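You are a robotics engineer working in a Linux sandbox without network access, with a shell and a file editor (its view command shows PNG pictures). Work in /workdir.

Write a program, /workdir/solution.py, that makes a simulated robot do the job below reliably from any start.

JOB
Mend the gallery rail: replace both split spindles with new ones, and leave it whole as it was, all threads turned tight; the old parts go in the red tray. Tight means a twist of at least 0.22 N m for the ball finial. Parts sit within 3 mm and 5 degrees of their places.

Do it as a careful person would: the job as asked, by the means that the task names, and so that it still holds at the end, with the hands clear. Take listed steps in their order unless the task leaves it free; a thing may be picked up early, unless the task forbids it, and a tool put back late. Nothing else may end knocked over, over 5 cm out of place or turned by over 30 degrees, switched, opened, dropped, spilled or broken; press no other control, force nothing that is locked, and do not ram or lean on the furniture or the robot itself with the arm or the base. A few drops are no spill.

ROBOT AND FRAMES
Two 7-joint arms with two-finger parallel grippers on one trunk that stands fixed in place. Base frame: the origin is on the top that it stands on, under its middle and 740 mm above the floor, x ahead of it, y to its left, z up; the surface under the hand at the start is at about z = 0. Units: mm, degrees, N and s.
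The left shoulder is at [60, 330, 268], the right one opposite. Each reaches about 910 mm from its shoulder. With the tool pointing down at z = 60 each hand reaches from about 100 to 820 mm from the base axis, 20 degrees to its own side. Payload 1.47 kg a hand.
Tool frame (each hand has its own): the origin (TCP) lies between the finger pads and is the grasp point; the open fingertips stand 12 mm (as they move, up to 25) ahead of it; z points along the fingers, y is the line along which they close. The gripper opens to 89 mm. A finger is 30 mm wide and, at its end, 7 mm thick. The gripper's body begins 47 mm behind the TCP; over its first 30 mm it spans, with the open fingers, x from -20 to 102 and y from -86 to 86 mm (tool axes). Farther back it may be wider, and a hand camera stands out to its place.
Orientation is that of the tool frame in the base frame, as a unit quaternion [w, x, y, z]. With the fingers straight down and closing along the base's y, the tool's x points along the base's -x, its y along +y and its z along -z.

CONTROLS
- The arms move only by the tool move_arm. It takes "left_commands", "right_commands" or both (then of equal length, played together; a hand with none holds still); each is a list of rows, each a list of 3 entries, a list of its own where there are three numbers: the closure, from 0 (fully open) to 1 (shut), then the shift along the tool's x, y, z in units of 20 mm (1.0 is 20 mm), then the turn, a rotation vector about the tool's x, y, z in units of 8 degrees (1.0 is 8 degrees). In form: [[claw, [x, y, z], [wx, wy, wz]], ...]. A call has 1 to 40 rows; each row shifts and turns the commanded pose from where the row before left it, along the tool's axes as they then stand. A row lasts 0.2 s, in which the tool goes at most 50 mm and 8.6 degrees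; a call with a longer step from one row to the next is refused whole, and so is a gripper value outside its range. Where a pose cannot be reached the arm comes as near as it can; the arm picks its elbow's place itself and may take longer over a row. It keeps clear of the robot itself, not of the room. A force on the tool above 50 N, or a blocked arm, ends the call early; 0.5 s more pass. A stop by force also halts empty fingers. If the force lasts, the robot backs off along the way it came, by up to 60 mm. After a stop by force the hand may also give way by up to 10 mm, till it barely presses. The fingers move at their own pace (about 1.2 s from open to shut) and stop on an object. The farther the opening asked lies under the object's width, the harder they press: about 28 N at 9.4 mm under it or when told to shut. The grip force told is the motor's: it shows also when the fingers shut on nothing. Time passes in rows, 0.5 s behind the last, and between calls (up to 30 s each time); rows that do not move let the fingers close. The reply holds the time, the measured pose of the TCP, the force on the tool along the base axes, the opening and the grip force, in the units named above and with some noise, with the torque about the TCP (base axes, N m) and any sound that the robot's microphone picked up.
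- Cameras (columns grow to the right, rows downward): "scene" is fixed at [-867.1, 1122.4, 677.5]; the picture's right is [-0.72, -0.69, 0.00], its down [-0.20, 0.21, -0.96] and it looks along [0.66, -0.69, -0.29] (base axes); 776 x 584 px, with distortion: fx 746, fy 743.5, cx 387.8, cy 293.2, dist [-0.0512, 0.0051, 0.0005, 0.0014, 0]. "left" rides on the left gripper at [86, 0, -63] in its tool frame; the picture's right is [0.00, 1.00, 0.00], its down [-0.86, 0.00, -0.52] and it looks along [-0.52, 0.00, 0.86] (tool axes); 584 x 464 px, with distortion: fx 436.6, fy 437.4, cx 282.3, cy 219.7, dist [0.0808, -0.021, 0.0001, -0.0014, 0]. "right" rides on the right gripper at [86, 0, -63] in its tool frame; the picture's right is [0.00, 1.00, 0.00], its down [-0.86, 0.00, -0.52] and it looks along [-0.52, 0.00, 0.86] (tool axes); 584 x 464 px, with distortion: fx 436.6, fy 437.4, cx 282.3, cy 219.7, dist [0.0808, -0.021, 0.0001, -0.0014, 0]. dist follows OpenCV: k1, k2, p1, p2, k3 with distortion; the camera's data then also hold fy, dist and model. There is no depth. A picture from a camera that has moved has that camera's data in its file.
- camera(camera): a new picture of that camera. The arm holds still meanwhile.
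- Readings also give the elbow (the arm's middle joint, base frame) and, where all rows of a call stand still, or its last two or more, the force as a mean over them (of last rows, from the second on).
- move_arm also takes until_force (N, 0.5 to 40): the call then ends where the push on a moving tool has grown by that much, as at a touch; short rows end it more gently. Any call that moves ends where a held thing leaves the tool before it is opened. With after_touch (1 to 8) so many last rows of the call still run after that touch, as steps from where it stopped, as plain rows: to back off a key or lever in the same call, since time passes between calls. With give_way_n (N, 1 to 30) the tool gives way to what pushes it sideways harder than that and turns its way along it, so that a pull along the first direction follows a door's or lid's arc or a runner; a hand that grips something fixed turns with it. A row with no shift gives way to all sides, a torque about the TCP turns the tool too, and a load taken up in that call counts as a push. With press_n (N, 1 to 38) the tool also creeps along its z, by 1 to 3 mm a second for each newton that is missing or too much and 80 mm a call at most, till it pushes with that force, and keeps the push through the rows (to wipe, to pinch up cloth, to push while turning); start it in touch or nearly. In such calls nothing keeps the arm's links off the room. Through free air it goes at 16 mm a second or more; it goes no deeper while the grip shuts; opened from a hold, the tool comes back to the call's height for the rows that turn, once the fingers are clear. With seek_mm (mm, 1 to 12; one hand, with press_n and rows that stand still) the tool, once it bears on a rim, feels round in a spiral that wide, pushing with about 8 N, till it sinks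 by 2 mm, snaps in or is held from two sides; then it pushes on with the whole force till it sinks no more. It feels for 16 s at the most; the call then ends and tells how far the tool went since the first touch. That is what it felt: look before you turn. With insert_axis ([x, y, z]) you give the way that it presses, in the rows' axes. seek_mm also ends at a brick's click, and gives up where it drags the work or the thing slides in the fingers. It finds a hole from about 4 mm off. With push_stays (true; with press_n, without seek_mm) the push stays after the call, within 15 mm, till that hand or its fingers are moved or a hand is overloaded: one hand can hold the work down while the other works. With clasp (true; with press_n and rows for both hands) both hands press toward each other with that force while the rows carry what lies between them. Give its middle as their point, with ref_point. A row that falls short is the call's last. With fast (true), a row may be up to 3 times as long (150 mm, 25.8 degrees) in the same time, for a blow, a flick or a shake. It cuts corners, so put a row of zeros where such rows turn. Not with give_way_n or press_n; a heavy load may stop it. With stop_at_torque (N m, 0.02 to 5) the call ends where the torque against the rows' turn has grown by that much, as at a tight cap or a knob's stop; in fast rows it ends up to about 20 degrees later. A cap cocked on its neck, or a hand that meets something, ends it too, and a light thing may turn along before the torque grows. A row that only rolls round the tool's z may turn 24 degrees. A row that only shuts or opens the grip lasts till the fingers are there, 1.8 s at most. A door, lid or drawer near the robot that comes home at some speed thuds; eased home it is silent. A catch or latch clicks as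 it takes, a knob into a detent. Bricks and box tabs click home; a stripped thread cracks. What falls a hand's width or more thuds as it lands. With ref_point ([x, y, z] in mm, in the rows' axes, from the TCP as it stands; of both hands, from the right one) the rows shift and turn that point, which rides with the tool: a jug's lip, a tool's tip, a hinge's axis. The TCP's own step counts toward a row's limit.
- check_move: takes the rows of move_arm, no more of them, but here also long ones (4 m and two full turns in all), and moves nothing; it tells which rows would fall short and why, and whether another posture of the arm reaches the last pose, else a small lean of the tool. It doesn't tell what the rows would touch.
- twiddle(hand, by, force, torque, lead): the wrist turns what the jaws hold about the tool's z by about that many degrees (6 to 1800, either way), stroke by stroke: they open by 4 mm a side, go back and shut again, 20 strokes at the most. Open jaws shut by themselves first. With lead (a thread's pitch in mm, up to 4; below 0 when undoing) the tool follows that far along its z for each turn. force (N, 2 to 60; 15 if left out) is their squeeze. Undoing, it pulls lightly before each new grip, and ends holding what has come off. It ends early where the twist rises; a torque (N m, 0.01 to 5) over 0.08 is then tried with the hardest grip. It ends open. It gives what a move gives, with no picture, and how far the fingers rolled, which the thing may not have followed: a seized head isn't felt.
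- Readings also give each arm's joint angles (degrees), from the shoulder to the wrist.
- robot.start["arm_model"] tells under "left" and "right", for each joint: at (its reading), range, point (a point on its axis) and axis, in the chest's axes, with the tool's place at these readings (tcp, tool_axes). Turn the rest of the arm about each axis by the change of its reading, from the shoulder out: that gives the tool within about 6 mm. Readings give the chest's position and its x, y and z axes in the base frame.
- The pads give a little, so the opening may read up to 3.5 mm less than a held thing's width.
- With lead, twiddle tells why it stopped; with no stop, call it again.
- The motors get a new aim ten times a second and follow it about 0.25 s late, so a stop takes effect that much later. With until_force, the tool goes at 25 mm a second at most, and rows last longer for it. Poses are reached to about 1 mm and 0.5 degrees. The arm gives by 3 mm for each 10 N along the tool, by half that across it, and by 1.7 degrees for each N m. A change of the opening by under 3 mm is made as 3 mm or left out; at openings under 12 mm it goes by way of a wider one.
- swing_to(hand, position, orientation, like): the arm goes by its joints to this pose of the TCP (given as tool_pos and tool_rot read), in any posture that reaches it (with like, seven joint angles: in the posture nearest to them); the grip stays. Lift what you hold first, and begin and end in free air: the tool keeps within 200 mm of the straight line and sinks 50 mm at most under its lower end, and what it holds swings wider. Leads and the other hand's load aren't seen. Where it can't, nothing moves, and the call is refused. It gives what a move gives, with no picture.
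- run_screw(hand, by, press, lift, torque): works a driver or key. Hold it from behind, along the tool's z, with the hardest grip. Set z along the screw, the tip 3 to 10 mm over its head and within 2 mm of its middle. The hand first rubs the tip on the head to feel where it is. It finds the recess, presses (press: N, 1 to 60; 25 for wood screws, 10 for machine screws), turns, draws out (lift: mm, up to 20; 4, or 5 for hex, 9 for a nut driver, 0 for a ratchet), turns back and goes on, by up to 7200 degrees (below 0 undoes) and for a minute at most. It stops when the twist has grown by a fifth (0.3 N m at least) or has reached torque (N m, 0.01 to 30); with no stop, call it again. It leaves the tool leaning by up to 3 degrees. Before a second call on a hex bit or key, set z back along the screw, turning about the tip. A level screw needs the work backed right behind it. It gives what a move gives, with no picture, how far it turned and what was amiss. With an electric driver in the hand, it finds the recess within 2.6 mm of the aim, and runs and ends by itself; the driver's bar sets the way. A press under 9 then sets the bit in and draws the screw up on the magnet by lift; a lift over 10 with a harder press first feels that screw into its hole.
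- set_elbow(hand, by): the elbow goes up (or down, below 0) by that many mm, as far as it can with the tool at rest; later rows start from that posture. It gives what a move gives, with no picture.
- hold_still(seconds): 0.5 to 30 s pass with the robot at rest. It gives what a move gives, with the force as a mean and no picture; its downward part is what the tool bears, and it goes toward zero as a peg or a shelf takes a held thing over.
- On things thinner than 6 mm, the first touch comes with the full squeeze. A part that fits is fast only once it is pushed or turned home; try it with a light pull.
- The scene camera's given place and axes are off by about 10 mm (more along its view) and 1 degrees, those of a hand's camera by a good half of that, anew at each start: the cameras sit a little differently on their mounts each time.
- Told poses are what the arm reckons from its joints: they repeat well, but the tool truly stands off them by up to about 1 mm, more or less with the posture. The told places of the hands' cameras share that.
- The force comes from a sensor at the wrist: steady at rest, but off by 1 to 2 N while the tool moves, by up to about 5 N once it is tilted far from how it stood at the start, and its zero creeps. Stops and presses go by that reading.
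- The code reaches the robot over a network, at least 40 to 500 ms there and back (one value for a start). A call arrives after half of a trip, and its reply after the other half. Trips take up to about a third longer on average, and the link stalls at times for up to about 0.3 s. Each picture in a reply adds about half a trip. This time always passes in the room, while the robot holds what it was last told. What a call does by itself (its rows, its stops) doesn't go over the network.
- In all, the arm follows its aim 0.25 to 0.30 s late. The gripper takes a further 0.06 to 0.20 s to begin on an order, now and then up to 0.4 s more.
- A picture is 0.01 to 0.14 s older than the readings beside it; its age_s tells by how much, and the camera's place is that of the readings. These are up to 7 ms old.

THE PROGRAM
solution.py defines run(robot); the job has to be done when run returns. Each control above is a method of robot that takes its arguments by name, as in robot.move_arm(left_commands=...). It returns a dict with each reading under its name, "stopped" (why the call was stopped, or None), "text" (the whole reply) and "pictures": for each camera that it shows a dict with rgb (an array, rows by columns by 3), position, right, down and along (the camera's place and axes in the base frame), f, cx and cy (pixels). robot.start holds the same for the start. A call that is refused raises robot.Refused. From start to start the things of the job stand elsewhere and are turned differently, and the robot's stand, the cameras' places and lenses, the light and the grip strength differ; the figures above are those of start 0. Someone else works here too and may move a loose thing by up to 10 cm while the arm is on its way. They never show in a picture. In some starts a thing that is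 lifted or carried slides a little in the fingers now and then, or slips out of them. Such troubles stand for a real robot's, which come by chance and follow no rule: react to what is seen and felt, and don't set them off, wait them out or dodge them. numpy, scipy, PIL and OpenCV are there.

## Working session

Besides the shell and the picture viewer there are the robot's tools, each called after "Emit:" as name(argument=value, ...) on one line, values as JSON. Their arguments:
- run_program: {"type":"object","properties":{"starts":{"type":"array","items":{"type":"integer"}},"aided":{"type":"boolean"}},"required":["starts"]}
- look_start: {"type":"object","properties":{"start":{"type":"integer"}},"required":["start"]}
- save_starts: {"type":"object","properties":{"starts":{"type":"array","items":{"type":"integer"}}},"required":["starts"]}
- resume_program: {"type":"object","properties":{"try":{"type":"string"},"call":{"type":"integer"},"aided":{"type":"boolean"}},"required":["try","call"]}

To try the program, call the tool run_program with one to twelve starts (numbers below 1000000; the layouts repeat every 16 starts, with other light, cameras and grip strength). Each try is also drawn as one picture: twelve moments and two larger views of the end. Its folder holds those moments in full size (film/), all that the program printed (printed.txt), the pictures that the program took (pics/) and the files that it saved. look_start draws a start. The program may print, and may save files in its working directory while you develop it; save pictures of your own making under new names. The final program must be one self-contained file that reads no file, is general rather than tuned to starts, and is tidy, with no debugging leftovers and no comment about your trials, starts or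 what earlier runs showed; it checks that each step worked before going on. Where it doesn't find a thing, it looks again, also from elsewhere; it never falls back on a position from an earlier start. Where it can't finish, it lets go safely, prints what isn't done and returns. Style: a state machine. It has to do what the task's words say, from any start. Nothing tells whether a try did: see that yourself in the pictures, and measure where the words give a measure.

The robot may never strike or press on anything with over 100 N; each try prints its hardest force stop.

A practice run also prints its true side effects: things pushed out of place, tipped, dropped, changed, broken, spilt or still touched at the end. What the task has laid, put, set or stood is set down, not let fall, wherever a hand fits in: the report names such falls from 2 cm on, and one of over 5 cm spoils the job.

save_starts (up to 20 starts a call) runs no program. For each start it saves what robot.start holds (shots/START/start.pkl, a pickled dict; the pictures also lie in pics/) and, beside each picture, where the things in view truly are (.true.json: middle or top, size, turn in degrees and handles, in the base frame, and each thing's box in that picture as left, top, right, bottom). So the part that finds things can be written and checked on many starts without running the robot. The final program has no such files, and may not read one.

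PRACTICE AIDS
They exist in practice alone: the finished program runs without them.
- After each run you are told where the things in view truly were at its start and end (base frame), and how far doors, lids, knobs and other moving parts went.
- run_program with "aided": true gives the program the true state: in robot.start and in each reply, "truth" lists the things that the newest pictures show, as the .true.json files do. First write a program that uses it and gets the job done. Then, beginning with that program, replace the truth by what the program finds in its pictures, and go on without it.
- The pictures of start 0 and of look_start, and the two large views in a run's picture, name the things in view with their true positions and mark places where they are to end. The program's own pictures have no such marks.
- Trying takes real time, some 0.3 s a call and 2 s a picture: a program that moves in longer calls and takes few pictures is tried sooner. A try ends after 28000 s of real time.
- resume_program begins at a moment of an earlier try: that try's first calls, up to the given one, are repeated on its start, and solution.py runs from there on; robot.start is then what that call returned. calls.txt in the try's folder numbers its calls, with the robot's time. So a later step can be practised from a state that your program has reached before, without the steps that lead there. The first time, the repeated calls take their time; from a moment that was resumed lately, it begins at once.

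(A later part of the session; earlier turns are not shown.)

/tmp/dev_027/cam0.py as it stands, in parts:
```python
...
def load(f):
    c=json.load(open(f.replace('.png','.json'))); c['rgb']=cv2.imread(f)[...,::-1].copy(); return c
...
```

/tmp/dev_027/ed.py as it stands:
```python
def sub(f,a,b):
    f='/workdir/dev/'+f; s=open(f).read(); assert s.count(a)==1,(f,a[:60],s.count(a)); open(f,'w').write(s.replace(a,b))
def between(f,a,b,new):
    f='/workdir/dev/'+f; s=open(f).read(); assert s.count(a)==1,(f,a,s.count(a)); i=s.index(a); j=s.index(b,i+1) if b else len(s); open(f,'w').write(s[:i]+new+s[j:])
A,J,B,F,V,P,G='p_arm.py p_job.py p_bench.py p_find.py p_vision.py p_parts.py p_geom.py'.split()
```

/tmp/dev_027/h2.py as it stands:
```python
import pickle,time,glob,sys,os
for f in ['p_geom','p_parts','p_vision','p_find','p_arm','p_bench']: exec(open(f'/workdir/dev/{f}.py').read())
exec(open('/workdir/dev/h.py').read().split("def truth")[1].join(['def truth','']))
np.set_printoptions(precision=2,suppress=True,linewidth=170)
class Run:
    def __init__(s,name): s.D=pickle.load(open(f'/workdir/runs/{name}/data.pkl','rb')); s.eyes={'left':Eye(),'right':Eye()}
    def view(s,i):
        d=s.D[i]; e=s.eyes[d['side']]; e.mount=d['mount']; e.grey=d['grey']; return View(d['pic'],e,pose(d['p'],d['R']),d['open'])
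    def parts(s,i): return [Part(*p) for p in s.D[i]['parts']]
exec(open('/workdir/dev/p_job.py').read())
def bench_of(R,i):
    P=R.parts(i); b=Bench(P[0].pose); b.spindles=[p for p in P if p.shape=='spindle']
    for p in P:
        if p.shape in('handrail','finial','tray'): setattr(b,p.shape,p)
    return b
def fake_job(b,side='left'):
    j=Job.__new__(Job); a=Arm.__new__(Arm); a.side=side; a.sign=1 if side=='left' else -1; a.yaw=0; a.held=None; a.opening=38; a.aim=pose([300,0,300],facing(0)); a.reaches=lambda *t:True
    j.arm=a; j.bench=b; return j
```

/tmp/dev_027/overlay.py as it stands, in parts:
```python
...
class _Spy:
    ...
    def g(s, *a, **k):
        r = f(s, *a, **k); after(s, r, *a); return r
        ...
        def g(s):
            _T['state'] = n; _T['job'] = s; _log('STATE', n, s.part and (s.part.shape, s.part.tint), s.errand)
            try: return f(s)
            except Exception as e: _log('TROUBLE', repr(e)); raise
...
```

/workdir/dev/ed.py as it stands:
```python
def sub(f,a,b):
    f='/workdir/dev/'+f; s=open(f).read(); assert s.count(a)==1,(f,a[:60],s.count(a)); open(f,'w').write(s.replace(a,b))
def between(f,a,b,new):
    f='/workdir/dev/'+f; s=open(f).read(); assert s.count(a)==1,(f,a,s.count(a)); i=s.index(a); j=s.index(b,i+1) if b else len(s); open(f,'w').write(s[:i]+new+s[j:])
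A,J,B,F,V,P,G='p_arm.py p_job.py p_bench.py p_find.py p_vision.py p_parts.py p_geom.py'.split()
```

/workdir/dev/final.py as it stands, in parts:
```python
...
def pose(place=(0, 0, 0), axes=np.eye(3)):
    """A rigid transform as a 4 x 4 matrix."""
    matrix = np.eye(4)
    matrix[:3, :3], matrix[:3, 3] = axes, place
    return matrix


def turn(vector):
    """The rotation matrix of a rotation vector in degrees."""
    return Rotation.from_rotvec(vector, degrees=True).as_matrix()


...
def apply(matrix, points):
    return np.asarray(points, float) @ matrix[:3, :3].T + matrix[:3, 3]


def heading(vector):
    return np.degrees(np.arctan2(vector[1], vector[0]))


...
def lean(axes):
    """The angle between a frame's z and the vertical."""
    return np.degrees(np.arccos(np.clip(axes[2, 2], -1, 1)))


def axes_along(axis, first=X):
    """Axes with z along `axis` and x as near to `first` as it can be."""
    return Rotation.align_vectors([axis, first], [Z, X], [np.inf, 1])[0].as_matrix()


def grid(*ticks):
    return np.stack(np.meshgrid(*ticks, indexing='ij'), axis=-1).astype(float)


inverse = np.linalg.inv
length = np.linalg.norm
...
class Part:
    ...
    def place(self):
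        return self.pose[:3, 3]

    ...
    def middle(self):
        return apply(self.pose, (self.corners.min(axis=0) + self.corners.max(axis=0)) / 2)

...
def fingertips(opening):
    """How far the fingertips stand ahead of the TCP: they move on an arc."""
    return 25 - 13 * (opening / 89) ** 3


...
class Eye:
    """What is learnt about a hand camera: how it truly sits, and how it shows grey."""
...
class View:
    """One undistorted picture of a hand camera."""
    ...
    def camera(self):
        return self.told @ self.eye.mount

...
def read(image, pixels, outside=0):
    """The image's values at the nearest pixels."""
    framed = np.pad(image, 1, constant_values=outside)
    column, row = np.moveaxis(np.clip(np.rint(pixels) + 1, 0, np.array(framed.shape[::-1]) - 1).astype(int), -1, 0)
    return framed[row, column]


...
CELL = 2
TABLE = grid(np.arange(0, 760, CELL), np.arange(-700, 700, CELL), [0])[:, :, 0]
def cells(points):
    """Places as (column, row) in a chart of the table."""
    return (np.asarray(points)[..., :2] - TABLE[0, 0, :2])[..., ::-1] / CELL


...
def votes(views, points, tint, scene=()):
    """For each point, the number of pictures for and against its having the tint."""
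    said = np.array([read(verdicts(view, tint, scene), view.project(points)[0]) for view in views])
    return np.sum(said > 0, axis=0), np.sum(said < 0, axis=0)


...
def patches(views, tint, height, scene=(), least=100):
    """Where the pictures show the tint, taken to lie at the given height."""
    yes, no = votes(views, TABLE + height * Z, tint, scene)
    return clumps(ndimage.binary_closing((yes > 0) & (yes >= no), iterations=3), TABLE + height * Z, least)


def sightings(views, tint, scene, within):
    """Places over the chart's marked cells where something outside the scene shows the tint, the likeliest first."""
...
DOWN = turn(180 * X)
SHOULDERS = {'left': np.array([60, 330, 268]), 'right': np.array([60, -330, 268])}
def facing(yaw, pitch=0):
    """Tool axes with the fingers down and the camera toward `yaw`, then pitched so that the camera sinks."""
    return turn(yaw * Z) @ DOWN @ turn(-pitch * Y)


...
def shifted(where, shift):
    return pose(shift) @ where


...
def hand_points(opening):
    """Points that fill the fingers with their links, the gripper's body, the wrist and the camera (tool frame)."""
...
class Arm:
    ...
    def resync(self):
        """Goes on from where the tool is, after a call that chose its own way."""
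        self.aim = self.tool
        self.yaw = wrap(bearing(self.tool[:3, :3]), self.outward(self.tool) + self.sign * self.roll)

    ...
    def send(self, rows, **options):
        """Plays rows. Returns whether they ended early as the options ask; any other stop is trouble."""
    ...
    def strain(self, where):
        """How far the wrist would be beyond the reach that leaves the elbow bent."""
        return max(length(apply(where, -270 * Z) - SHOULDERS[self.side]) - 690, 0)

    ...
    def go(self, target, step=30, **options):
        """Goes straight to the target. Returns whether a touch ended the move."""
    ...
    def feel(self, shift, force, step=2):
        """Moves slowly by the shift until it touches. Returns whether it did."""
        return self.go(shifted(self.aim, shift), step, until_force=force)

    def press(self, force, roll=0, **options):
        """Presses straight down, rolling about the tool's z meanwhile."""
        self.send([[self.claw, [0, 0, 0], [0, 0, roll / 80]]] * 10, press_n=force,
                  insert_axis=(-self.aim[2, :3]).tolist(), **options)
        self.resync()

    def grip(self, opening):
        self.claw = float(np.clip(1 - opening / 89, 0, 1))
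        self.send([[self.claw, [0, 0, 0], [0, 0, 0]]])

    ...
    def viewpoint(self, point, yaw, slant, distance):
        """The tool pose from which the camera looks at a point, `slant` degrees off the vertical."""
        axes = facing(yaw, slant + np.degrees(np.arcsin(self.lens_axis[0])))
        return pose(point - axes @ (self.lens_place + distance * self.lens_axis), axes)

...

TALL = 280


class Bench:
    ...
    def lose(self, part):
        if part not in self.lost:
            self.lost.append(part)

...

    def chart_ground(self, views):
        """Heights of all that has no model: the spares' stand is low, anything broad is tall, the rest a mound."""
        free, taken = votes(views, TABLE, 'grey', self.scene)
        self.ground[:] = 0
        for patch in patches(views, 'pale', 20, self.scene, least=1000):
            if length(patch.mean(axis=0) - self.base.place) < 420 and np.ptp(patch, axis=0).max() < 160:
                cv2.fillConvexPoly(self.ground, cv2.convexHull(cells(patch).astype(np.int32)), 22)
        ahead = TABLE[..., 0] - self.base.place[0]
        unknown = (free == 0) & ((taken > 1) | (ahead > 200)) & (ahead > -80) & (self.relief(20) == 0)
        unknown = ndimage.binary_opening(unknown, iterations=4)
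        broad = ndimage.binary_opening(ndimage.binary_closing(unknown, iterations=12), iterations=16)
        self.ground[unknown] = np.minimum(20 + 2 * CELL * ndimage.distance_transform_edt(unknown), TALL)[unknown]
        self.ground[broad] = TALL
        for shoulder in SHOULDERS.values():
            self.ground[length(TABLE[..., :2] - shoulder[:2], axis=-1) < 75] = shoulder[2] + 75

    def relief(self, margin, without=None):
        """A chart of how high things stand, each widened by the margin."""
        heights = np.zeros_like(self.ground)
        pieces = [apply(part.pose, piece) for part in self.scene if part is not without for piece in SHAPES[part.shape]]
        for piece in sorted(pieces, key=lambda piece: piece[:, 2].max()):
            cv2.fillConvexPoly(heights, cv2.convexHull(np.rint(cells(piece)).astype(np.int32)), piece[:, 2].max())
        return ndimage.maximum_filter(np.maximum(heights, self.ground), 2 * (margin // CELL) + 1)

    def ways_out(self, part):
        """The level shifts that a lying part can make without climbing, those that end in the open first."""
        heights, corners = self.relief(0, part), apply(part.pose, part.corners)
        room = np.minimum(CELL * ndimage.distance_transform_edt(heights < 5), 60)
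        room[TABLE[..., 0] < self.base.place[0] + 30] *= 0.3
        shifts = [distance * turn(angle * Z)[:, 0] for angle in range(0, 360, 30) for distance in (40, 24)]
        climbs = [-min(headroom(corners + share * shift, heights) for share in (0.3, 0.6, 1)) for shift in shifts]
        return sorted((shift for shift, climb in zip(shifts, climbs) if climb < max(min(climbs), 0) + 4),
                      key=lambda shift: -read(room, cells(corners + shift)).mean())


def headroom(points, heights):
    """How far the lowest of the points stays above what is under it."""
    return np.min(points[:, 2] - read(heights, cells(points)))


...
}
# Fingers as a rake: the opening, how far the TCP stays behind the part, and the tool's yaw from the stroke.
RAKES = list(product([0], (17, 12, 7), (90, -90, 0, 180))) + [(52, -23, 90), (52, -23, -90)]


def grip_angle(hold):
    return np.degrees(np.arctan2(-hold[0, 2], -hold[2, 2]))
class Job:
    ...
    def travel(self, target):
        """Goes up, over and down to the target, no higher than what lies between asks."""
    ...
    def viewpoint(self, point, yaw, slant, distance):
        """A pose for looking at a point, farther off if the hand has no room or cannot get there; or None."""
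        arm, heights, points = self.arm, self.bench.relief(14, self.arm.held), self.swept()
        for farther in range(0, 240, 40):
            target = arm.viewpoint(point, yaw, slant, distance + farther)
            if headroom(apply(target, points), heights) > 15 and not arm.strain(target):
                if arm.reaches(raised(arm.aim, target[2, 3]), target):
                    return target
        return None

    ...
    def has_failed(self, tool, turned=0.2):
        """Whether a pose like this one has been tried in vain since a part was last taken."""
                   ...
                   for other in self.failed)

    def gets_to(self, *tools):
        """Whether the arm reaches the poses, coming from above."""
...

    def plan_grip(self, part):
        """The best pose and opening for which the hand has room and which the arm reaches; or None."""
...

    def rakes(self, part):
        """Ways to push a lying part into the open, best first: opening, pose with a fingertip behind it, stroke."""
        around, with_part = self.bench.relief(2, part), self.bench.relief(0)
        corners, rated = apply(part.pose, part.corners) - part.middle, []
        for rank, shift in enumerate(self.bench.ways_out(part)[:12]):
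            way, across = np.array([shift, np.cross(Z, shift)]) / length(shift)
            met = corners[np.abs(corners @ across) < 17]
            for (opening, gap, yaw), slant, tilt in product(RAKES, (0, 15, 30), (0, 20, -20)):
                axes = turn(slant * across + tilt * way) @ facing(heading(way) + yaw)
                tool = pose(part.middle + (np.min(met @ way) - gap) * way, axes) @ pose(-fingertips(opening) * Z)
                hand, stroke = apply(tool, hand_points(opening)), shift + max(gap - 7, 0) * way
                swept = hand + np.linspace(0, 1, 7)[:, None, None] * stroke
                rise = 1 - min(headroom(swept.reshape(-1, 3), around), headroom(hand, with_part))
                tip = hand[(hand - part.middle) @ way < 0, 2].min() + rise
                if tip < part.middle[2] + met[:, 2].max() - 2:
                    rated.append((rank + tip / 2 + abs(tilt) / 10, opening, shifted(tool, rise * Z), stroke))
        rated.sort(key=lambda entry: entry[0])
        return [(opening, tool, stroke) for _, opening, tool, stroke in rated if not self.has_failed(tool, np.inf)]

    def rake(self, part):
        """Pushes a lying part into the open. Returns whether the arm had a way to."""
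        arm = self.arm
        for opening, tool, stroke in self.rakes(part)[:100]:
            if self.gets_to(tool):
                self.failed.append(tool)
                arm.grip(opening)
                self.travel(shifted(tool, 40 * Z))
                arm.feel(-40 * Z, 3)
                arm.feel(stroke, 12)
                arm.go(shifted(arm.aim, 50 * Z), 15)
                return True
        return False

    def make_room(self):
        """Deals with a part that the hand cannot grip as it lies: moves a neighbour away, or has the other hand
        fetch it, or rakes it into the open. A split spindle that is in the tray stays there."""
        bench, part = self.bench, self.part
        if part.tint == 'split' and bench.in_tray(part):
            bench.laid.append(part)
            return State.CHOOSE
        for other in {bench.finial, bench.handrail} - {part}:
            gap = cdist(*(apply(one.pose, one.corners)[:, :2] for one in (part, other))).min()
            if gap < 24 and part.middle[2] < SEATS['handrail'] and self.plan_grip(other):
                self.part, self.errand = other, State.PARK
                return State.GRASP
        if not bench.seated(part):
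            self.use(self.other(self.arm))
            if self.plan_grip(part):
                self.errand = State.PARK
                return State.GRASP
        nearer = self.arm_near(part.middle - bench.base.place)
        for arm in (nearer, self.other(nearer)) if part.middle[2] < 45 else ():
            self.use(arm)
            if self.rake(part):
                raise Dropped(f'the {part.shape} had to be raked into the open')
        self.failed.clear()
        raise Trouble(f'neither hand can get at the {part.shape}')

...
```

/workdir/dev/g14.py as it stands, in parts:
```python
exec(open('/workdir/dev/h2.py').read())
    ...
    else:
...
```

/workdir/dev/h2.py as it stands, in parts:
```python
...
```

View /workdir/view/m.png

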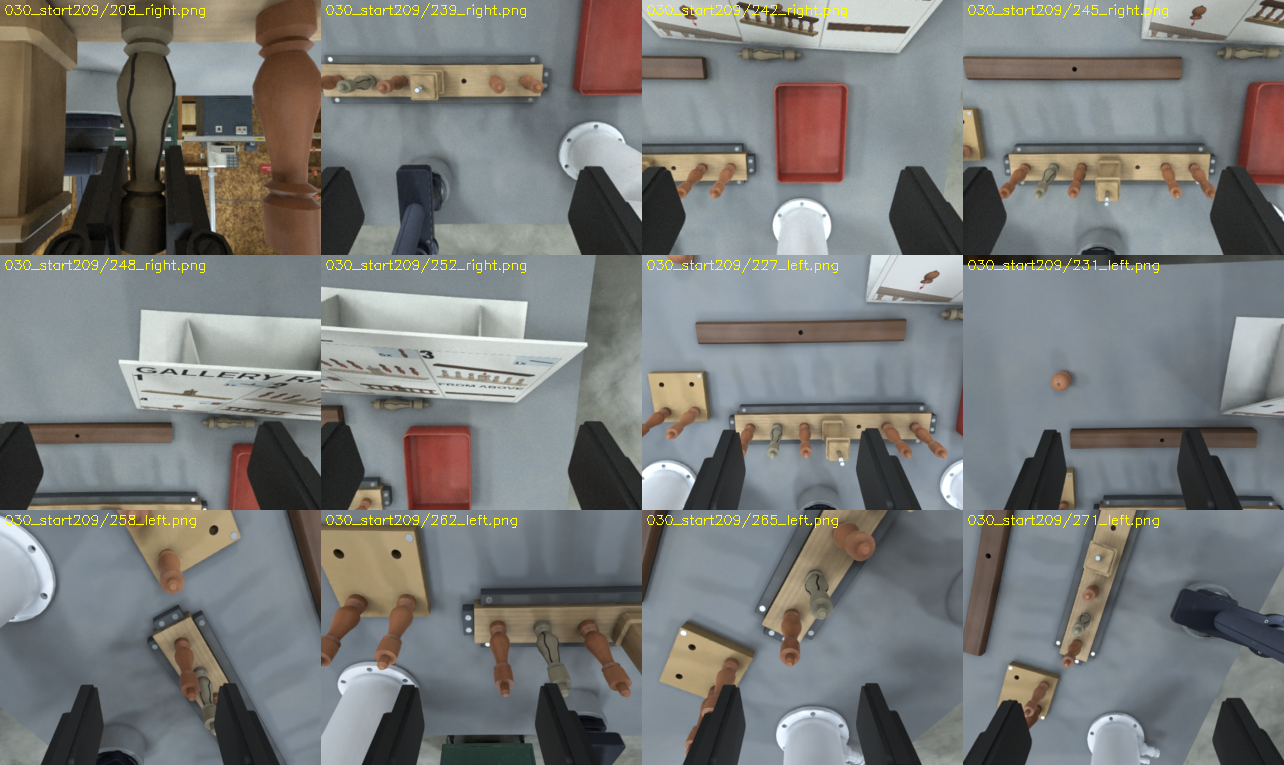

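```bash
cd /workdir && cat >> dev/h2.py <<'E'
import json
class Pics:
    """views from a clean run's pics, with eyes from a logged run of the same start"""
    def __init__(s,name,logged):
        s.dir=f'/workdir/runs/{name}/pics'; s.R=Run(logged); s.off={}
        for i,d in enumerate(s.R.D):
            v=s.R.view(i) if i>len(s.R.D)-40 or i<30 else None
            if v is not None: s.off[d['side']]=(inverse(v.told)@v.tool, d['mount'].copy(), d['grey'])
    def view(s,n,opening=89):
        f=glob.glob(f'{s.dir}/{n:03d}_*.json')[0]; side=f.split('_')[-1][:-5]; p=json.load(open(f)); p['rgb']=cv2.imread(f[:-4]+'png')[...,::-1]
        off,mount,grey=s.off[side]; e=Eye(); e.mount=mount; e.grey=grey
        told=pose(p['position'],np.c_[p['right'],p['down'],p['along']]); return View(p,e,told@off,opening)
def chart_png(b,extra=(),f='/workdir/view/m.png'):
    h=b.relief(0); im=cv2.applyColorMap(np.clip(h*0.9,0,255).astype(np.uint8),cv2.COLORMAP_JET)
    for p in extra: cv2.circle(im,tuple(np.rint(cells(p)).astype(int).tolist()),3,(255,255,255),-1)
    cv2.imwrite(f,cv2.resize(im[::-1,::-1],None,fx=1.6,fy=1.6))
E
cat > dev/g17.py <<'E'
exec(open('/workdir/dev/h2.py').read())
P=Pics('030_start209','031_start209'); R=P.R
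i=[k for k,d in enumerate(R.D) if d['tag']=='DISCARD'][0]; b=bench_of(R,i)
print([t for t in R.D[0]['truth']+R.D[5]['truth']+R.D[6]['truth'] if 'leaf' in t['name']][:1])
b.handrail.pose=pose([394,36,0]); b.finial.pose=pose([525,234,0])
sp=min([p for p in b.spindles if p.tint=='split'],key=lambda p:length(p.place-R.D[i]['p'])); b.lose(sp)
views=[P.view(n) for n in (221,224,227,231,234,239,242,245,248,252)]
b.chart_ground(views)
s1=sightings(views,'split',b.scene,b.ground<80); s2=sightings(views,'split',b.scene,b.ground<8000)
print(s1,s2)
chart_png(b,[[419,-271,0]]+s1)
E
python dev/g17.py; cat dev/leaf.py | head -30
```

```text
[{'name': 'rail leaflet', 'centre': [529.0, -299.0, 133.0], 'size': [420.0, 193.0, 265.0], 'yaw': -94.0, 'tilt': 0, 'foot_top_z': [0.0, 265.0]}]
[] [array([ 420., -262.,   16.]), array([ 420., -262.,    8.])]
import pickle,glob,sys
for d in sorted(glob.glob(f'/workdir/runs/{sys.argv[1]}*')):
    try: D=pickle.load(open(d+'/data.pkl','rb'))
    except Exception: continue
    last=None; lt=0
    for i,e in enumerate(D):
        for t in e['truth'] or []:
            if t['name']=='rail leaflet':
                c=(t['centre'],t['yaw'])
                if last and c!=last: print(d.split('/')[-1],f"t {lt:.0f}..{e['t']:.0f}",e['tag'],last,c)
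                last=c; lt=e['t']
```

View /workdir/view/m.png

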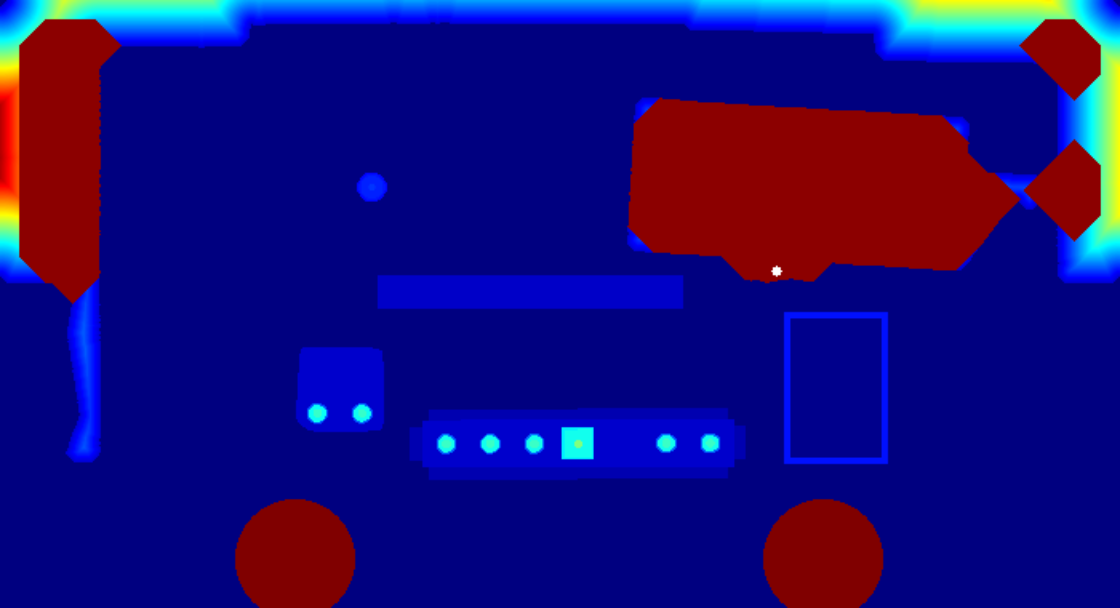

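```bash
cd /workdir && python - <<'E'
import cv2,numpy as np
P='runs/030_start209/pics/'
a=cv2.imread(P+'242_right.png')[20:220,100:400]; b=cv2.imread(P+'252_right.png')[150:350,20:320]; c=cv2.imread(P+'000_scene.png')
import glob; f=sorted(glob.glob('runs/030_start209/film/*'))[-1]; print(f); d=cv2.imread(f); print(d.shape)
top=np.hstack([cv2.resize(x,None,fx=2,fy=2,interpolation=cv2.INTER_CUBIC) for x in (a,b)])
e=cv2.imread('start0/pics/000_scene.png')
bot=np.hstack([cv2.resize(c[150:450,250:700],(600,400)),cv2.resize(cv2.imread(P+'248_right.png')[60:360,134:584],(600,400))])
cv2.imwrite('view/m.png',np.vstack([top,bot]))
E
```

```text
runs/030_start209/film/11_1912s.png
(400, 640, 3)
```

View /workdir/view/m.png

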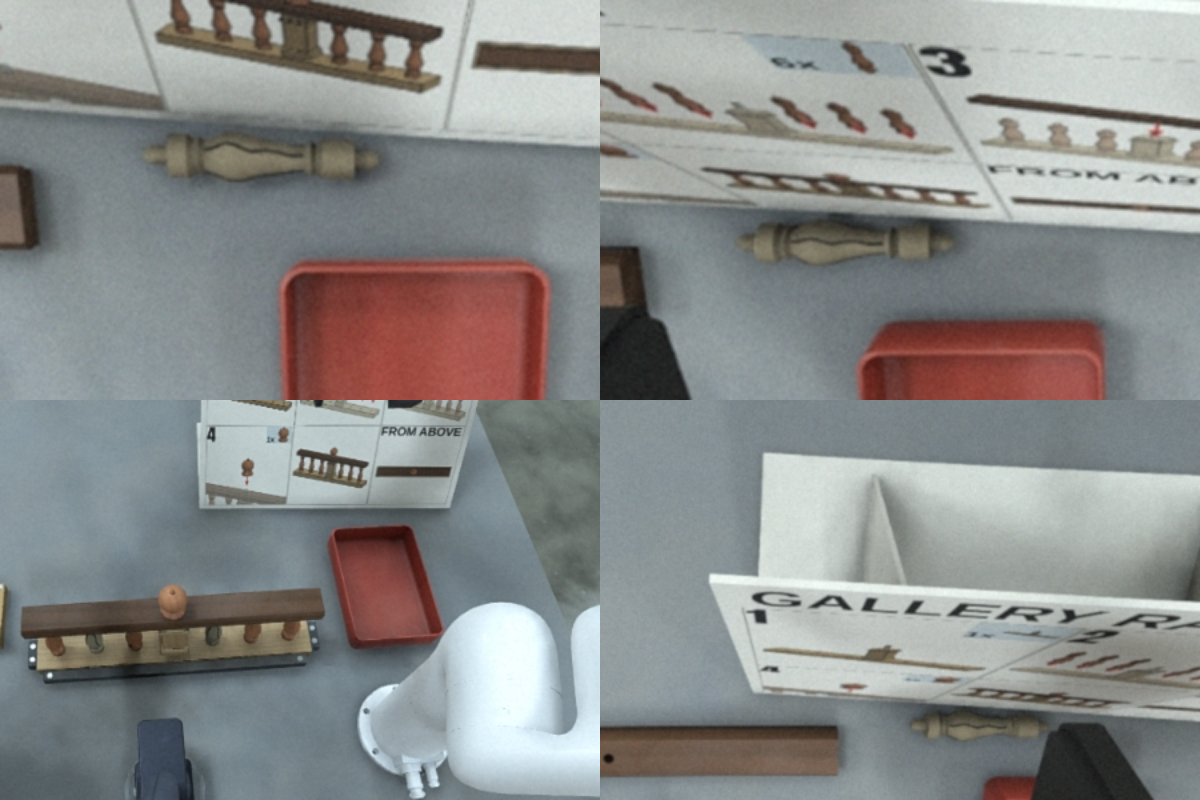

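```bash
cd /workdir && python dev/leaf.py 0 2>/dev/null | head; cat dev/inj2.py; ls runs | grep -c start; for d in runs/02[6-9]* runs/031*; do [ -f $d/data.pkl ] && echo -n "$(basename $d) "; done; df -h /workdir | tail -1
```

```text
# ======== DEV: set-piece drops
_R = np.random.default_rng(int(_tm.time() * 1000) % 2**31); _DONE = set()
def _drop(job, what):
    arm = job.arm; part = arm.held; arm.held = None; arm.claw = 1 - (arm.opening + 9) / 89
    arm.note(arm.robot.move_arm(**{arm.side + '_commands': [[arm.claw, [0, 0, 0], [0, 0, 0]]] * 4})); arm.resync(); _log('INJECT', what)
    raise Dropped(f'(injected) {what} at {arm.tool[:3, 3].round()}')
_park, _discard, _seat = Job.park, Job.discard, Job.seat_part
def _park2(job):
    if job.part.shape == 'handrail' and 'h' not in _DONE:
        _DONE.add('h'); x = _R.choice([64, 65, 67, 70])
        tool = job.holding(apply(job.bench.base.pose, [x, 27, 90]), job.bench.front - 90)
        job.arm.go(shifted(job.arm.aim, [x, 27, 0])); job.arm.go(tool, 3, until_force=3); _drop(job, f'handrail {x}')
    return _park(job)
def _discard2(job):
    if 's' not in _DONE:
        _DONE.add('s'); job.travel(shifted(job.tray_lane(), [0, 0, _R.uniform(50, 120)])); _drop(job, 'split over tray')
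    return _discard(job)
def _seat2(job, slot, yaw, hover):
    if job.part.shape == 'handrail' and 'h2' not in _DONE:
        _DONE.add('h2'); job.arm.ease(job.holding(job.bench.seat('handrail')[:3, 3] + [*_R.normal(0, 2.5, 2), 40], yaw)); _drop(job, 'handrail over seat')
    return _seat(job, slot, yaw, hover)
Job.park, Job.discard, Job.seat_part = _park2, _discard2, _seat2
128
026_start11 026_start12 026_start13 026_start14 026_start15 026_start16 026_start17 026_start8 027_start100 027_start101 027_start102 027_start103 027_start104 027_start96 027_start97 027_start99 028_start112 028_start113 028_start115 028_start116 028_start117 028_start120 029_start129 029_start133 029_start134 029_start135 029_start136 031_start206 031_start208 031_start209 /dev/vda        252G   17G   65G  21% /
```

```bash
cd /workdir && cat > dev/g18.py <<'E'
exec(open('/workdir/dev/h2.py').read())
P=Pics('030_start209','031_start209')
v=P.view(248)
def ray(v,px,z):
    d=v.camera[:3,:3]@np.r_[(np.array(px)-v.centre)/v.focal,1]; o=v.camera[:3,3]; return o+d*(z-o[2])/d[2]
F=pose([529,-299,0],turn(-4*Z))
for px,z in (((217,191),265),((219,198),262),((246,278),3),((257,100),3)): print(apply(inverse(F),ray(v,px,z)))
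E
python dev/g18.py; grep -h -A3 "until_force': 3}" runs/029_start134/log.txt | grep -B0 -A1 "as was asked" | cut -c1-150 | head -8
```

```text
[ 53.89 211.15 265.  ]
[ 50.04 210.57 262.  ]
[-98.78 213.55   3.  ]
[ 94.   211.66   3.  ]
[382]    move l [525.  336.2  28.9] yaw 0 pitch 0 F [ 0.2 -0.4  1. ] o 33.3 q4,7 129.0 11.0 {'until_force': 3} stopped in row 8 (left hand): the force
[382]    TRUE ball f[524, 336, 25] y-92 t1
--
[714]    move r [ 290.9 -267.7   34.7] yaw -1 pitch 12 F [-1.4  0.4  0.4] o 23.2 q4,7 165.0 2.0 {'until_force': 3} stopped in row 22 (right hand): the
[714]    TRUE split [276, -268, 23] y-91 t79
--
[777]    move r [ 312.  -223.6   33. ] yaw 180 pitch -23 F [-1.2  0.6  0.5] o 17.9 q4,7 145.0 -119.0 {'until_force': 3} stopped in row 20 (right hand)
[777]    TRUE turned[205, 240, 67] y-90 t0 turned[205, 130, 67] y-90 t0 turned[242, 347, 65] y-90 t0 turned[204, -35, 67] y-90 t0 turned[204, -90, 67]
```

```bash
cd /workdir && python - <<'E'
exec(open('dev/ed.py').read())
between(B,'    def chart_ground(self, views):','        for shoulder in SHOULDERS','''    def chart_ground(self, views):
        """Heights of all that has no model: the spares' stand is low, anything as broad as the leaflet rises steeply
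        from its front edge, and the rest is a mound."""
        free, taken = votes(views, TABLE, 'grey', self.scene)
        self.ground[:] = 0
        for patch in patches(views, 'pale', 20, self.scene, least=1000):
            if length(patch.mean(axis=0) - self.base.place) < 420 and np.ptp(patch, axis=0).max() < 160:
                cv2.fillConvexPoly(self.ground, cv2.convexHull(cells(patch).astype(np.int32)), 22)
        ahead = TABLE[..., 0] - self.base.place[0]
        unknown = (free == 0) & ((taken > 1) | (ahead > 200)) & (ahead > -80)
        unknown, apart = (ndimage.binary_opening(unknown & (self.relief(gap) == 0), iterations=4) for gap in (2, 20))
        broad = ndimage.binary_opening(ndimage.binary_closing(unknown, iterations=12), iterations=16)
        mounds = apart & ~ndimage.binary_dilation(broad, iterations=3)
        ramp = np.zeros_like(self.ground)
        for row in range(1, len(ramp)):
            ramp[row] = (ndimage.maximum_filter1d(ramp[row - 1], 3) + STEEP * CELL) * broad[row]
        ramp[mounds] = 20 + STEEP * CELL * ndimage.distance_transform_edt(mounds)[mounds]
        self.ground = np.maximum(self.ground, np.minimum(ramp, TALL))
''')
sub(B,'TALL = 280\n','TALL, STEEP = 280, 2.2\n')
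E
cat > dev/g19.py <<'E'
exec(open('/workdir/dev/h2.py').read())
ims=[]
for d in sorted(glob.glob('/workdir/runs/02[6-9]*')+glob.glob('/workdir/runs/031*'))[int(sys.argv[1])::2]:
    R=Run(d.split('/')[-1]); i=[k for k,e in enumerate(R.D) if e['tag']=='CHOOSE'][0]; b=bench_of(R,i)
    idx=[k for k,e in enumerate(R.D[:i]) if not e['parts']][-10:]
    for k in idx:
        m=[e for e in R.D[:i] if e['side']==R.D[k]['side']][-1]; R.D[k]['mount']=m['mount']
    views=[R.view(k) for k in idx]; b.chart_ground(views)
    t=[t for e in R.D for t in (e['truth'] or []) if 'leaf' in t['name']]
    if not t: continue
    t=t[0]; F=pose([*t['centre'][:2],0],turn((t['yaw']+90)*Z))
    u=grid(np.linspace(0,1,30),np.linspace(-210,210,60)).reshape(-1,2); face=apply(F,np.c_[-96.5+145*u[:,0],u[:,1],265*u[:,0]])
    under=[(face[:,2]-read(b.relief(m),cells(face),999)).max() for m in (0,4,14)]
    mid=np.abs(u[:,1])<150; over=np.median((read(b.relief(0),cells(face))-face[:,2])[mid&(u[:,0]<0.2)])
    s={tn:[p.round().tolist() for p in sightings(views,tn,b.scene,b.ground<80)] for tn in ('new','split','dark')}
    print(d[-8:],len(idx),t['yaw'],np.round(under),round(over),{k:v for k,v in s.items() if v})
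E
(python dev/g19.py 0 > /tmp/a0 2>&1 & python dev/g19.py 1 > /tmp/a1 2>&1; wait); cat /tmp/a0 /tmp/a1 | cut -c1-200; python dev/g17.py
```

```text
_start11 10 -90.0 [265. 265. 265.] -1 {'split': [[234.0, 116.0, 88.0], [180.0, 260.0, 16.0]], 'dark': [[210.0, 80.0, 160.0], [174.0, 23.0, 16.0]]}
_start13 10 -93.0 [265. 201. -15.] 0 {'split': [[180.0, 260.0, 16.0], [204.0, 272.0, 40.0], [180.0, 260.0, 8.0]], 'dark': [[210.0, 80.0, 160.0], [186.0, 68.0, 8.0]]}
_start15 10 -75.0 [265. 265. -15.] 21 {'split': [[204.0, -64.0, 48.0], [198.0, 260.0, 24.0], [186.0, 206.0, 8.0], [186.0, 257.0, 8.0], [180.0, 200.0, 16.0], [174.0, -64.0, 16.0], [186.0, 146.0, 8.0]],
_start17 10 -94.0 [265.  19. -15.] 0 {'dark': [[174.0, -166.0, 16.0]]}
start100 10 -107.0 [265. 265. -15.] 17 {'split': [[216.0, 272.0, 36.0], [174.0, 5.0, 8.0]], 'dark': [[186.0, 62.0, 8.0]]}
start102 10 -81.0 [219.  19. -15.] 16 {'split': [[174.0, 8.0, 16.0], [174.0, 194.0, 8.0], [174.0, 257.0, 16.0]], 'dark': [[210.0, 80.0, 160.0], [210.0, -118.0, 140.0], [186.0, 62.0, 16.0]]}
start104 10 -97.0 [256.  19. -15.] 0 {'split': [[186.0, -4.0, 8.0]]}
_start97 10 -94.0 [265.  10. -15.] 8 {'split': [[201.0, -58.0, 40.0], [183.0, -178.0, 16.0], [186.0, -64.0, 8.0], [726.0, -82.0, 16.0], [174.0, 158.0, 16.0]]}
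start112 10 -79.0 [265.  30. -15.] 30 {'split': [[198.0, -112.0, 48.0], [204.0, -58.0, 48.0], [198.0, 164.0, 32.0], [174.0, -118.0, 8.0], [180.0, -172.0, 12.0], [180.0, -64.0, 16.0], [732.0, 68.0, 16.
start115 10 -89.0 [265. 146. -15.] 4 {'dark': [[186.0, 68.0, 16.0]]}
start117 10 -92.0 [265. 146. -15.] 0 {'split': [[738.0, 98.0, 16.0], [180.0, 260.0, 8.0], [183.0, -55.0, 8.0]], 'dark': [[204.0, 74.0, 160.0], [186.0, 68.0, 8.0], [174.0, 155.0, 16.0]]}
start129 10 -94.0 [265. 110. -15.] 4 {'split': [[204.0, -58.0, 40.0], [186.0, -58.0, 16.0]], 'dark': [[174.0, -88.0, 16.0]]}
start134 10 -81.0 [265. 256.  -8.] -5 {'split': [[186.0, 260.0, 16.0], [174.0, 203.0, 16.0]], 'dark': [[210.0, 80.0, 160.0], [186.0, 68.0, 8.0], [222.0, 74.0, 16.0]]}
start136 10 -97.0 [265.  12. -15.] 8 {'split': [[228.0, 116.0, 64.0], [180.0, 146.0, 12.0], [180.0, -112.0, 16.0], [174.0, 203.0, 16.0]], 'dark': [[210.0, 26.0, 168.0]]}
start208 10 -79.0 [265.  21. -15.] 21 {'dark': [[180.0, -88.0, 12.0]]}
_start12 10 -94.0 [265. 247. -14.] 3 {'dark': [[186.0, 62.0, 12.0]]}
_start14 10 -89.0 [265. 265.  -8.] -9 {'split': [[198.0, 263.0, 24.0], [186.0, 260.0, 8.0], [186.0, 146.0, 8.0], [180.0, 203.0, 16.0]], 'dark': [[174.0, 80.0, 12.0]]}
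_start16 10 -79.0 [265.  21. -15.] 17 {'split': [[234.0, 74.0, 96.0], [228.0, 122.0, 64.0]], 'dark': [[207.0, -22.0, 160.0], [186.0, -88.0, 8.0]]}
6_start8 10 -97.0 [164.   8. -15.] 12 {'split': [[732.0, 68.0, 12.0]]}
start101 10 -92.0 [265.  30. -15.] 0 {'split': [[189.0, 266.0, 16.0], [180.0, 260.0, 16.0], [174.0, 200.0, 16.0]]}
start103 10 -96.0 [265.  19. -15.] 26 {'dark': [[156.0, 2.0, 8.0]]}
_start96 10 -79.0 [256.  35.  -7.] -1 {'new': [[216.0, -4.0, 160.0], [198.0, 38.0, 16.0]], 'dark': [[186.0, -10.0, 16.0]]}
_start99 10 -88.0 [265. 155.   0.] -9 {'dark': [[174.0, -67.0, 16.0], [186.0, 68.0, 12.0]]}
start113 10 -94.0 [265.  19. -15.] 8 {'dark': [[210.0, -28.0, 168.0]]}
start116 10 -107.0 [265. 210. -15.] 8 {'split': [[213.0, 272.0, 36.0], [180.0, 266.0, 8.0], [180.0, 260.0, 8.0]], 'dark': [[186.0, 65.0, 16.0]]}
start120 10 -97.0 [192.  17. -13.] -2 {'split': [[210.0, -4.0, 40.0], [192.0, -7.0, 8.0]], 'dark': [[204.0, 20.0, 160.0], [180.0, 86.0, 8.0]]}
start133 10 -92.0 [265. 137. -15.] 8 {'split': [[171.0, 2.0, 12.0]]}
start135 10 -96.0 [265. 119. -14.] 3 {'dark': [[210.0, 80.0, 168.0], [186.0, 68.0, 12.0]]}
start206 10 -89.0 [265. 265.  10.] -15 {'split': [[204.0, -64.0, 48.0], [198.0, 260.0, 24.0], [219.0, -4.0, 32.0], [186.0, 254.0, 8.0], [180.0, -58.0, 16.0], [180.0, 203.0, 8.0]], 'dark': [[198.0, 74.
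start209 10 -94.0 [265.  30.  -9.] -9 {'dark': [[210.0, -22.0, 168.0], [180.0, -91.0, 12.0]]}
[{'name': 'rail leaflet', 'centre': [529.0, -299.0, 133.0], 'size': [420.0, 193.0, 265.0], 'yaw': -94.0, 'tilt': 0, 'foot_top_z': [0.0, 265.0]}]
[array([ 420., -262.,   16.]), array([ 420., -262.,    8.])] [array([ 420., -262.,   16.]), array([ 420., -262.,    8.])]
```

View /workdir/view/m.png

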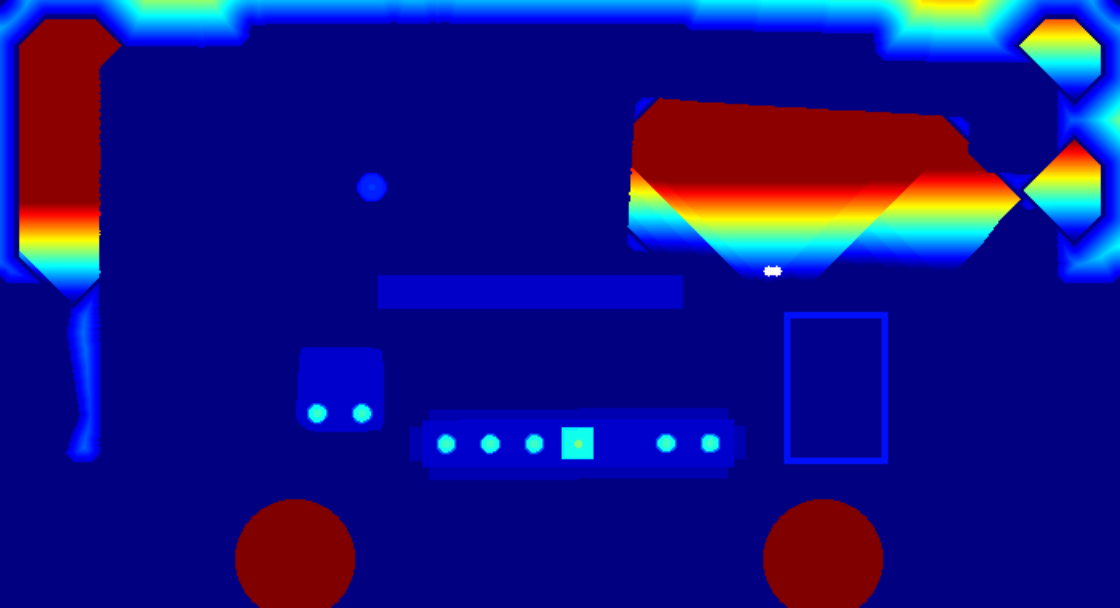

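```bash
cd /workdir && python - <<'E'
exec(open('dev/ed.py').read())
sub(J,'''            target = arm.viewpoint(point, yaw, slant, distance + farther)
            if headroom(apply(target, points), heights) > 15 and not arm.strain(target):
''','''            target = arm.viewpoint(point, yaw, slant, distance + farther)
            hidden = headroom(np.linspace(point, apply(target, arm.lens_place))[10:], self.bench.ground) < -40
            if headroom(apply(target, points), heights) > 15 and not hidden and not arm.strain(target):
''')
sub(J,'''# Fingers as a rake: the opening, how far the TCP stays behind the part, and the tool's yaw from the stroke.
RAKES = list(product([0], (17, 12, 7), (90, -90, 0, 180))) + [(52, -23, 90), (52, -23, -90)]
''','''# Fingers as a rake: the opening, how far the TCP stays behind the part, and the tool's yaw from the stroke.
# Where there is no room behind it, they press on its top.
ON_TOP = -11
RAKES = list(product([0], (17, 12, 7, ON_TOP), (90, -90, 0, 180))) + [(52, -23, 90), (52, -23, -90)]
''')
between(J,'    def rakes(self, part):','    def make_room(self):','''    def rakes(self, part):
        """Ways to move a lying part into the open, best first: opening, first pose, stroke, and whether to press."""
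        around, with_part = self.bench.relief(2, part), self.bench.relief(0)
        corners, rated = apply(part.pose, part.corners) - part.middle, []
        for rank, shift in enumerate(self.bench.ways_out(part)[:12]):
            way, across = np.array([shift, np.cross(Z, shift)]) / length(shift)
            met = corners[np.abs(corners @ across) < 17]
            for (opening, gap, yaw), slant, tilt in product(RAKES, (0, 15, 30), (0, 20, -20)):
                axes, press = turn(slant * across + tilt * way) @ facing(heading(way) + yaw), gap == ON_TOP
                tool = pose(part.middle + (np.min(met @ way) - gap) * way, axes) @ pose(-fingertips(opening) * Z)
                hand, stroke = apply(tool, hand_points(opening)), 20 * way if press else shift + max(gap - 7, 0) * way
                swept = hand + np.linspace(0, 1, 7)[:, None, None] * stroke
                room = headroom(swept.reshape(-1, 3), around) - 6 * press
                rise = 1 - min(room, headroom(hand, with_part))
                tip = hand[(hand - part.middle) @ way < 0, 2].min() + rise
                if tip < part.middle[2] + met[:, 2].max() + (2 if press else -2):
                    cost = rank + tip / 2 + abs(tilt) / 10 + press * (20 + slant + abs(tilt))
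                    rated.append((cost, opening, shifted(tool, rise * Z), stroke, press))
        return [plan for _, *plan in sorted(rated, key=lambda entry: entry[0]) if not self.has_failed(plan[1], np.inf)]

    def rake(self, part):
        """Pushes or drags a lying part into the open. Returns whether the arm had a way to."""
        arm = self.arm
        for opening, tool, stroke, press in self.rakes(part)[:100]:
            if self.gets_to(tool):
                self.failed.append(tool)
                arm.grip(opening)
                self.travel(shifted(tool, 40 * Z))
                arm.feel(-(40 + 6 * press) * Z, 3)
                if press:
                    arm.press(5, shift=stroke)
                else:
                    arm.feel(stroke, 12)
                arm.go(shifted(arm.aim, 50 * Z), 15)
                return True
        return False

''')
between(A,'    def press(self, force, roll=0, **options):','    def grip(self','''    def press(self, force, shift=np.zeros(3), roll=0, **options):
        """Presses straight down, shifting and rolling about the tool's z meanwhile."""
        row = [self.claw, (shift @ self.aim[:3, :3] / 200).tolist(), [0, 0, roll / 80]]
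        self.send([row] * 10, press_n=force, insert_axis=(-self.aim[2, :3]).tolist(), **options)
        self.resync()

''')
E
cat >> dev/g17.py <<'E'
print('--- found')
for dx in (0,4,8,14):
    ax=np.array([-0.035,-1,0]); ax/=length(ax)
    sp.pose=pose([419-dx,-271,11],axes_along(ax,Z))@pose(-56.5*Z); b.lost=[]
    if dx==0: b.chart_ground(views); chart_png(b)
    j=fake_job(b,'right'); j.failed=[]; g=j.plan_grip(sp); r=j.rakes(sp)
    print(dx, g and (g[0][:3,3],g[1]), len(r), [(o,t[:3,3].round(),round(lean(t@pose(axes=DOWN))),s.round(),p) for o,t,s,p in r[:2]])
E
python dev/g17.py; python dev/g14.py | head -10
```

```text
[{'name': 'rail leaflet', 'centre': [529.0, -299.0, 133.0], 'size': [420.0, 193.0, 265.0], 'yaw': -94.0, 'tilt': 0, 'foot_top_z': [0.0, 265.0]}]
[array([ 420., -262.,   16.]), array([ 420., -262.,    8.])] [array([ 420., -262.,   16.]), array([ 420., -262.,    8.])]
--- found
0 None 184 [(0, array([ 410., -345.,   27.]), 20, array([ 0., 50.,  0.]), False), (0, array([ 410., -345.,   27.]), 20, array([ 0., 50.,  0.]), False)]
4 None 211 [(0, array([ 406., -345.,   27.]), 20, array([ 0., 50.,  0.]), False), (0, array([ 406., -345.,   27.]), 20, array([ 0., 50.,  0.]), False)]
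8 None 277 [(0, array([ 411., -345.,   26.]), 0, array([ 0., 50.,  0.]), False), (0, array([ 411., -345.,   26.]), 0, array([ 0., 34.,  0.]), False)]
14 None 425 [(0, array([ 405., -345.,   26.]), 0, array([ 0., 34.,  0.]), False), (0, array([ 405., -345.,   26.]), 0, array([ 0., 50.,  0.]), False)]
63 0: rakes 34 tcp [54. 40. 46.] lean 0 stroke [20.  0.] o0
63 3: grip [70.7 81.9 38.7] o59
64 0: rakes 35 tcp [39. 40. 44.] lean 30 stroke [34.  0.] o0
64 3: grip [71.7 81.9 37.6] o49
66 0: grip [68.5 82.  40.3] o49
66 3: grip [76.2 82.1 33.7] o49
68 0: grip [68.  82.  38.7] o59
68 3: grip [78.2 82.1 32.6] o49
70 0: grip [70.  82.  38.7] o59
70 3: grip [80.2 82.1 32.6] o49
```

```bash
cd /workdir && python - <<'E'
exec(open('dev/ed.py').read())
between(B,'    def ways_out(self, part):','def headroom(','''    def ways_out(self, part):
        """The level shifts that a lying part can make without climbing, each with the room that it then has."""
        heights, corners = self.relief(0, part), apply(part.pose, part.corners)
        room = np.minimum(CELL * ndimage.distance_transform_edt(heights < 5), 60)
        room[TABLE[..., 0] < self.base.place[0] + 30] *= 0.3
        shifts = [distance * turn(angle * Z)[:, 0] for angle in range(0, 360, 30) for distance in (40, 24)]
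        climbs = [-min(headroom(corners + share * shift, heights) for share in (0.3, 0.6, 1)) for shift in shifts]
        return [(shift, read(room, cells(corners + shift)).mean())
                for shift, climb in zip(shifts, climbs) if climb < max(min(climbs), 0) + 4]


''')
sub(J,'        for rank, shift in enumerate(self.bench.ways_out(part)[:12]):\n','        for shift, room in sorted(self.bench.ways_out(part), key=lambda entry: -entry[1])[:12]:\n')
sub(J,'''                room = headroom(swept.reshape(-1, 3), around) - 6 * press
                rise = 1 - min(room, headroom(hand, with_part))
''','''                rise = 1 - min(headroom(swept.reshape(-1, 3), around) - 6 * press, headroom(hand, with_part))
''')
sub(J,'cost = rank + tip / 2 + abs(tilt) / 10 + press * (20 + slant + abs(tilt))','cost = tip / 2 - room + abs(tilt) / 10 + press * (4 + slant + abs(tilt))')
E
cat >> dev/g17.py <<'E'
sp.pose=pose([419,-271,11],axes_along(ax,Z))@pose(-56.5*Z)
print([(s[:2].round().tolist(),round(r)) for s,r in b.ways_out(sp)])
print(b.ground[205:225,cells([0,-271,0])[0].astype(int)])
E
python dev/g17.py; python dev/g14.py | head -4; cat dev/g9.py
```

```text
[{'name': 'rail leaflet', 'centre': [529.0, -299.0, 133.0], 'size': [420.0, 193.0, 265.0], 'yaw': -94.0, 'tilt': 0, 'foot_top_z': [0.0, 265.0]}]
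[array([ 420., -262.,   16.]), array([ 420., -262.,    8.])] [array([ 420., -262.,   16.]), array([ 420., -262.,    8.])]
--- found
0 None 184 [(0, array([ 410., -345.,   27.]), 20, array([ 0., 50.,  0.]), False), (0, array([ 410., -345.,   27.]), 20, array([ 0., 50.,  0.]), False)]
4 None 211 [(0, array([ 406., -345.,   27.]), 20, array([ 0., 50.,  0.]), False), (0, array([ 406., -345.,   27.]), 20, array([ 0., 50.,  0.]), False)]
8 None 277 [(0, array([ 411., -345.,   26.]), 0, array([ 0., 50.,  0.]), False), (0, array([ 411., -345.,   26.]), 0, array([ 0., 34.,  0.]), False)]
14 None 425 [(0, array([ 405., -345.,   26.]), 0, array([ 0., 34.,  0.]), False), (0, array([ 405., -345.,   26.]), 0, array([ 0., 50.,  0.]), False)]
[([0.0, 40.0], 20), ([0.0, 24.0], 19), ([-20.0, 35.0], 36), ([-12.0, 21.0], 31), ([-35.0, 20.0], 36), ([-21.0, 12.0], 35), ([-24.0, 0.0], 33), ([-35.0, -20.0], 23), ([-21.0, -12.0], 31), ([-20.0, -35.0], 28), ([-12.0, -21.0], 27), ([-0.0, -40.0], 15), ([-0.0, -24.0], 15)]
[ 0.   0.   0.   0.   0.   0.   0.   0.   0.   0.   0.   0.   0.   4.4 13.2 17.6 22.  26.4 30.8 35.2]
63 0: rakes 34 tcp [54. 40. 46.] lean 0 stroke [20.  0.] o0
63 3: grip [70.7 81.9 38.7] o59
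64 0: rakes 35 tcp [39. 40. 44.] lean 30 stroke [34.  0.] o0
64 3: grip [71.7 81.9 37.6] o49
exec(open('/workdir/dev/h2.py').read())
# replay grips and rakes on the states at which a lying part was found
def state(R,i):
    b=bench_of(R,i); b.lost=[]
    k=i-1
    while R.D[k-1]['tag']=='SEARCH': k-=1
    js=list(range(k,k+10))
    b.chart_ground([R.view(k) for k in js])
    return b
IM=[]
for name in sys.argv[1:]:
    R=Run(name); D=R.D; seen=[]
    for i in range(1,len(D)):
        if D[i]['tag']=='CHOOSE' and D[i-1]['tag']=='SEARCH':
            b=state(R,i)
            for p in b.loose:
                if (lean(p.pose)>30 and not (p.tint=='split' and b.in_tray(p))) and not any(length(p.middle-q)<5 for q in seen):
                    seen.append(p.middle)
                    j=fake_job(b,'right' if p.tint=='split' else 'left'); j.failed=[]
                    t0=time.time(); g=j.plan_grip(p); s=f"{name[4:]} {p.shape[:4]} {p.middle.round()} h{heading(p.pose[:,2]):.0f} l{lean(p.pose):.0f}: "
                    if g: s+=f"grip {g[0][:3,3].round()} ang {grip_angle(inverse(g[0])@p.pose):.0f} o{g[1]:.0f}"
                    else:
                        r=j.rakes(p); s+=f"rakes {len(r)} "+(f"tip {apply(r[0][1],25*Z).round()} stroke {r[0][2][:2].round()} o{r[0][0]}" if r else '')
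                    if not g and len(IM)<12:
                        H=b.relief(0); c=np.rint(cells(p.middle)).astype(int); im=cv2.applyColorMap(np.clip(np.sqrt(H)*15,0,255).astype(np.uint8),cv2.COLORMAP_JET)[::-1,::-1][20:330,100:560].copy(); cv2.circle(im,(699-c[0]-100,379-c[1]-20),4,(255,255,255),1); cv2.putText(im,s[:30],(2,12),0,0.45,(255,255,255)); IM.append(im)
                    print(s,f'{time.time()-t0:.1f}s',flush=True)

while len(IM)%3: IM.append(IM[0]*0)
cv2.imwrite('/workdir/view/m.png',np.vstack([np.hstack(IM[i:i+3]) for i in range(0,len(IM),3)]))
```

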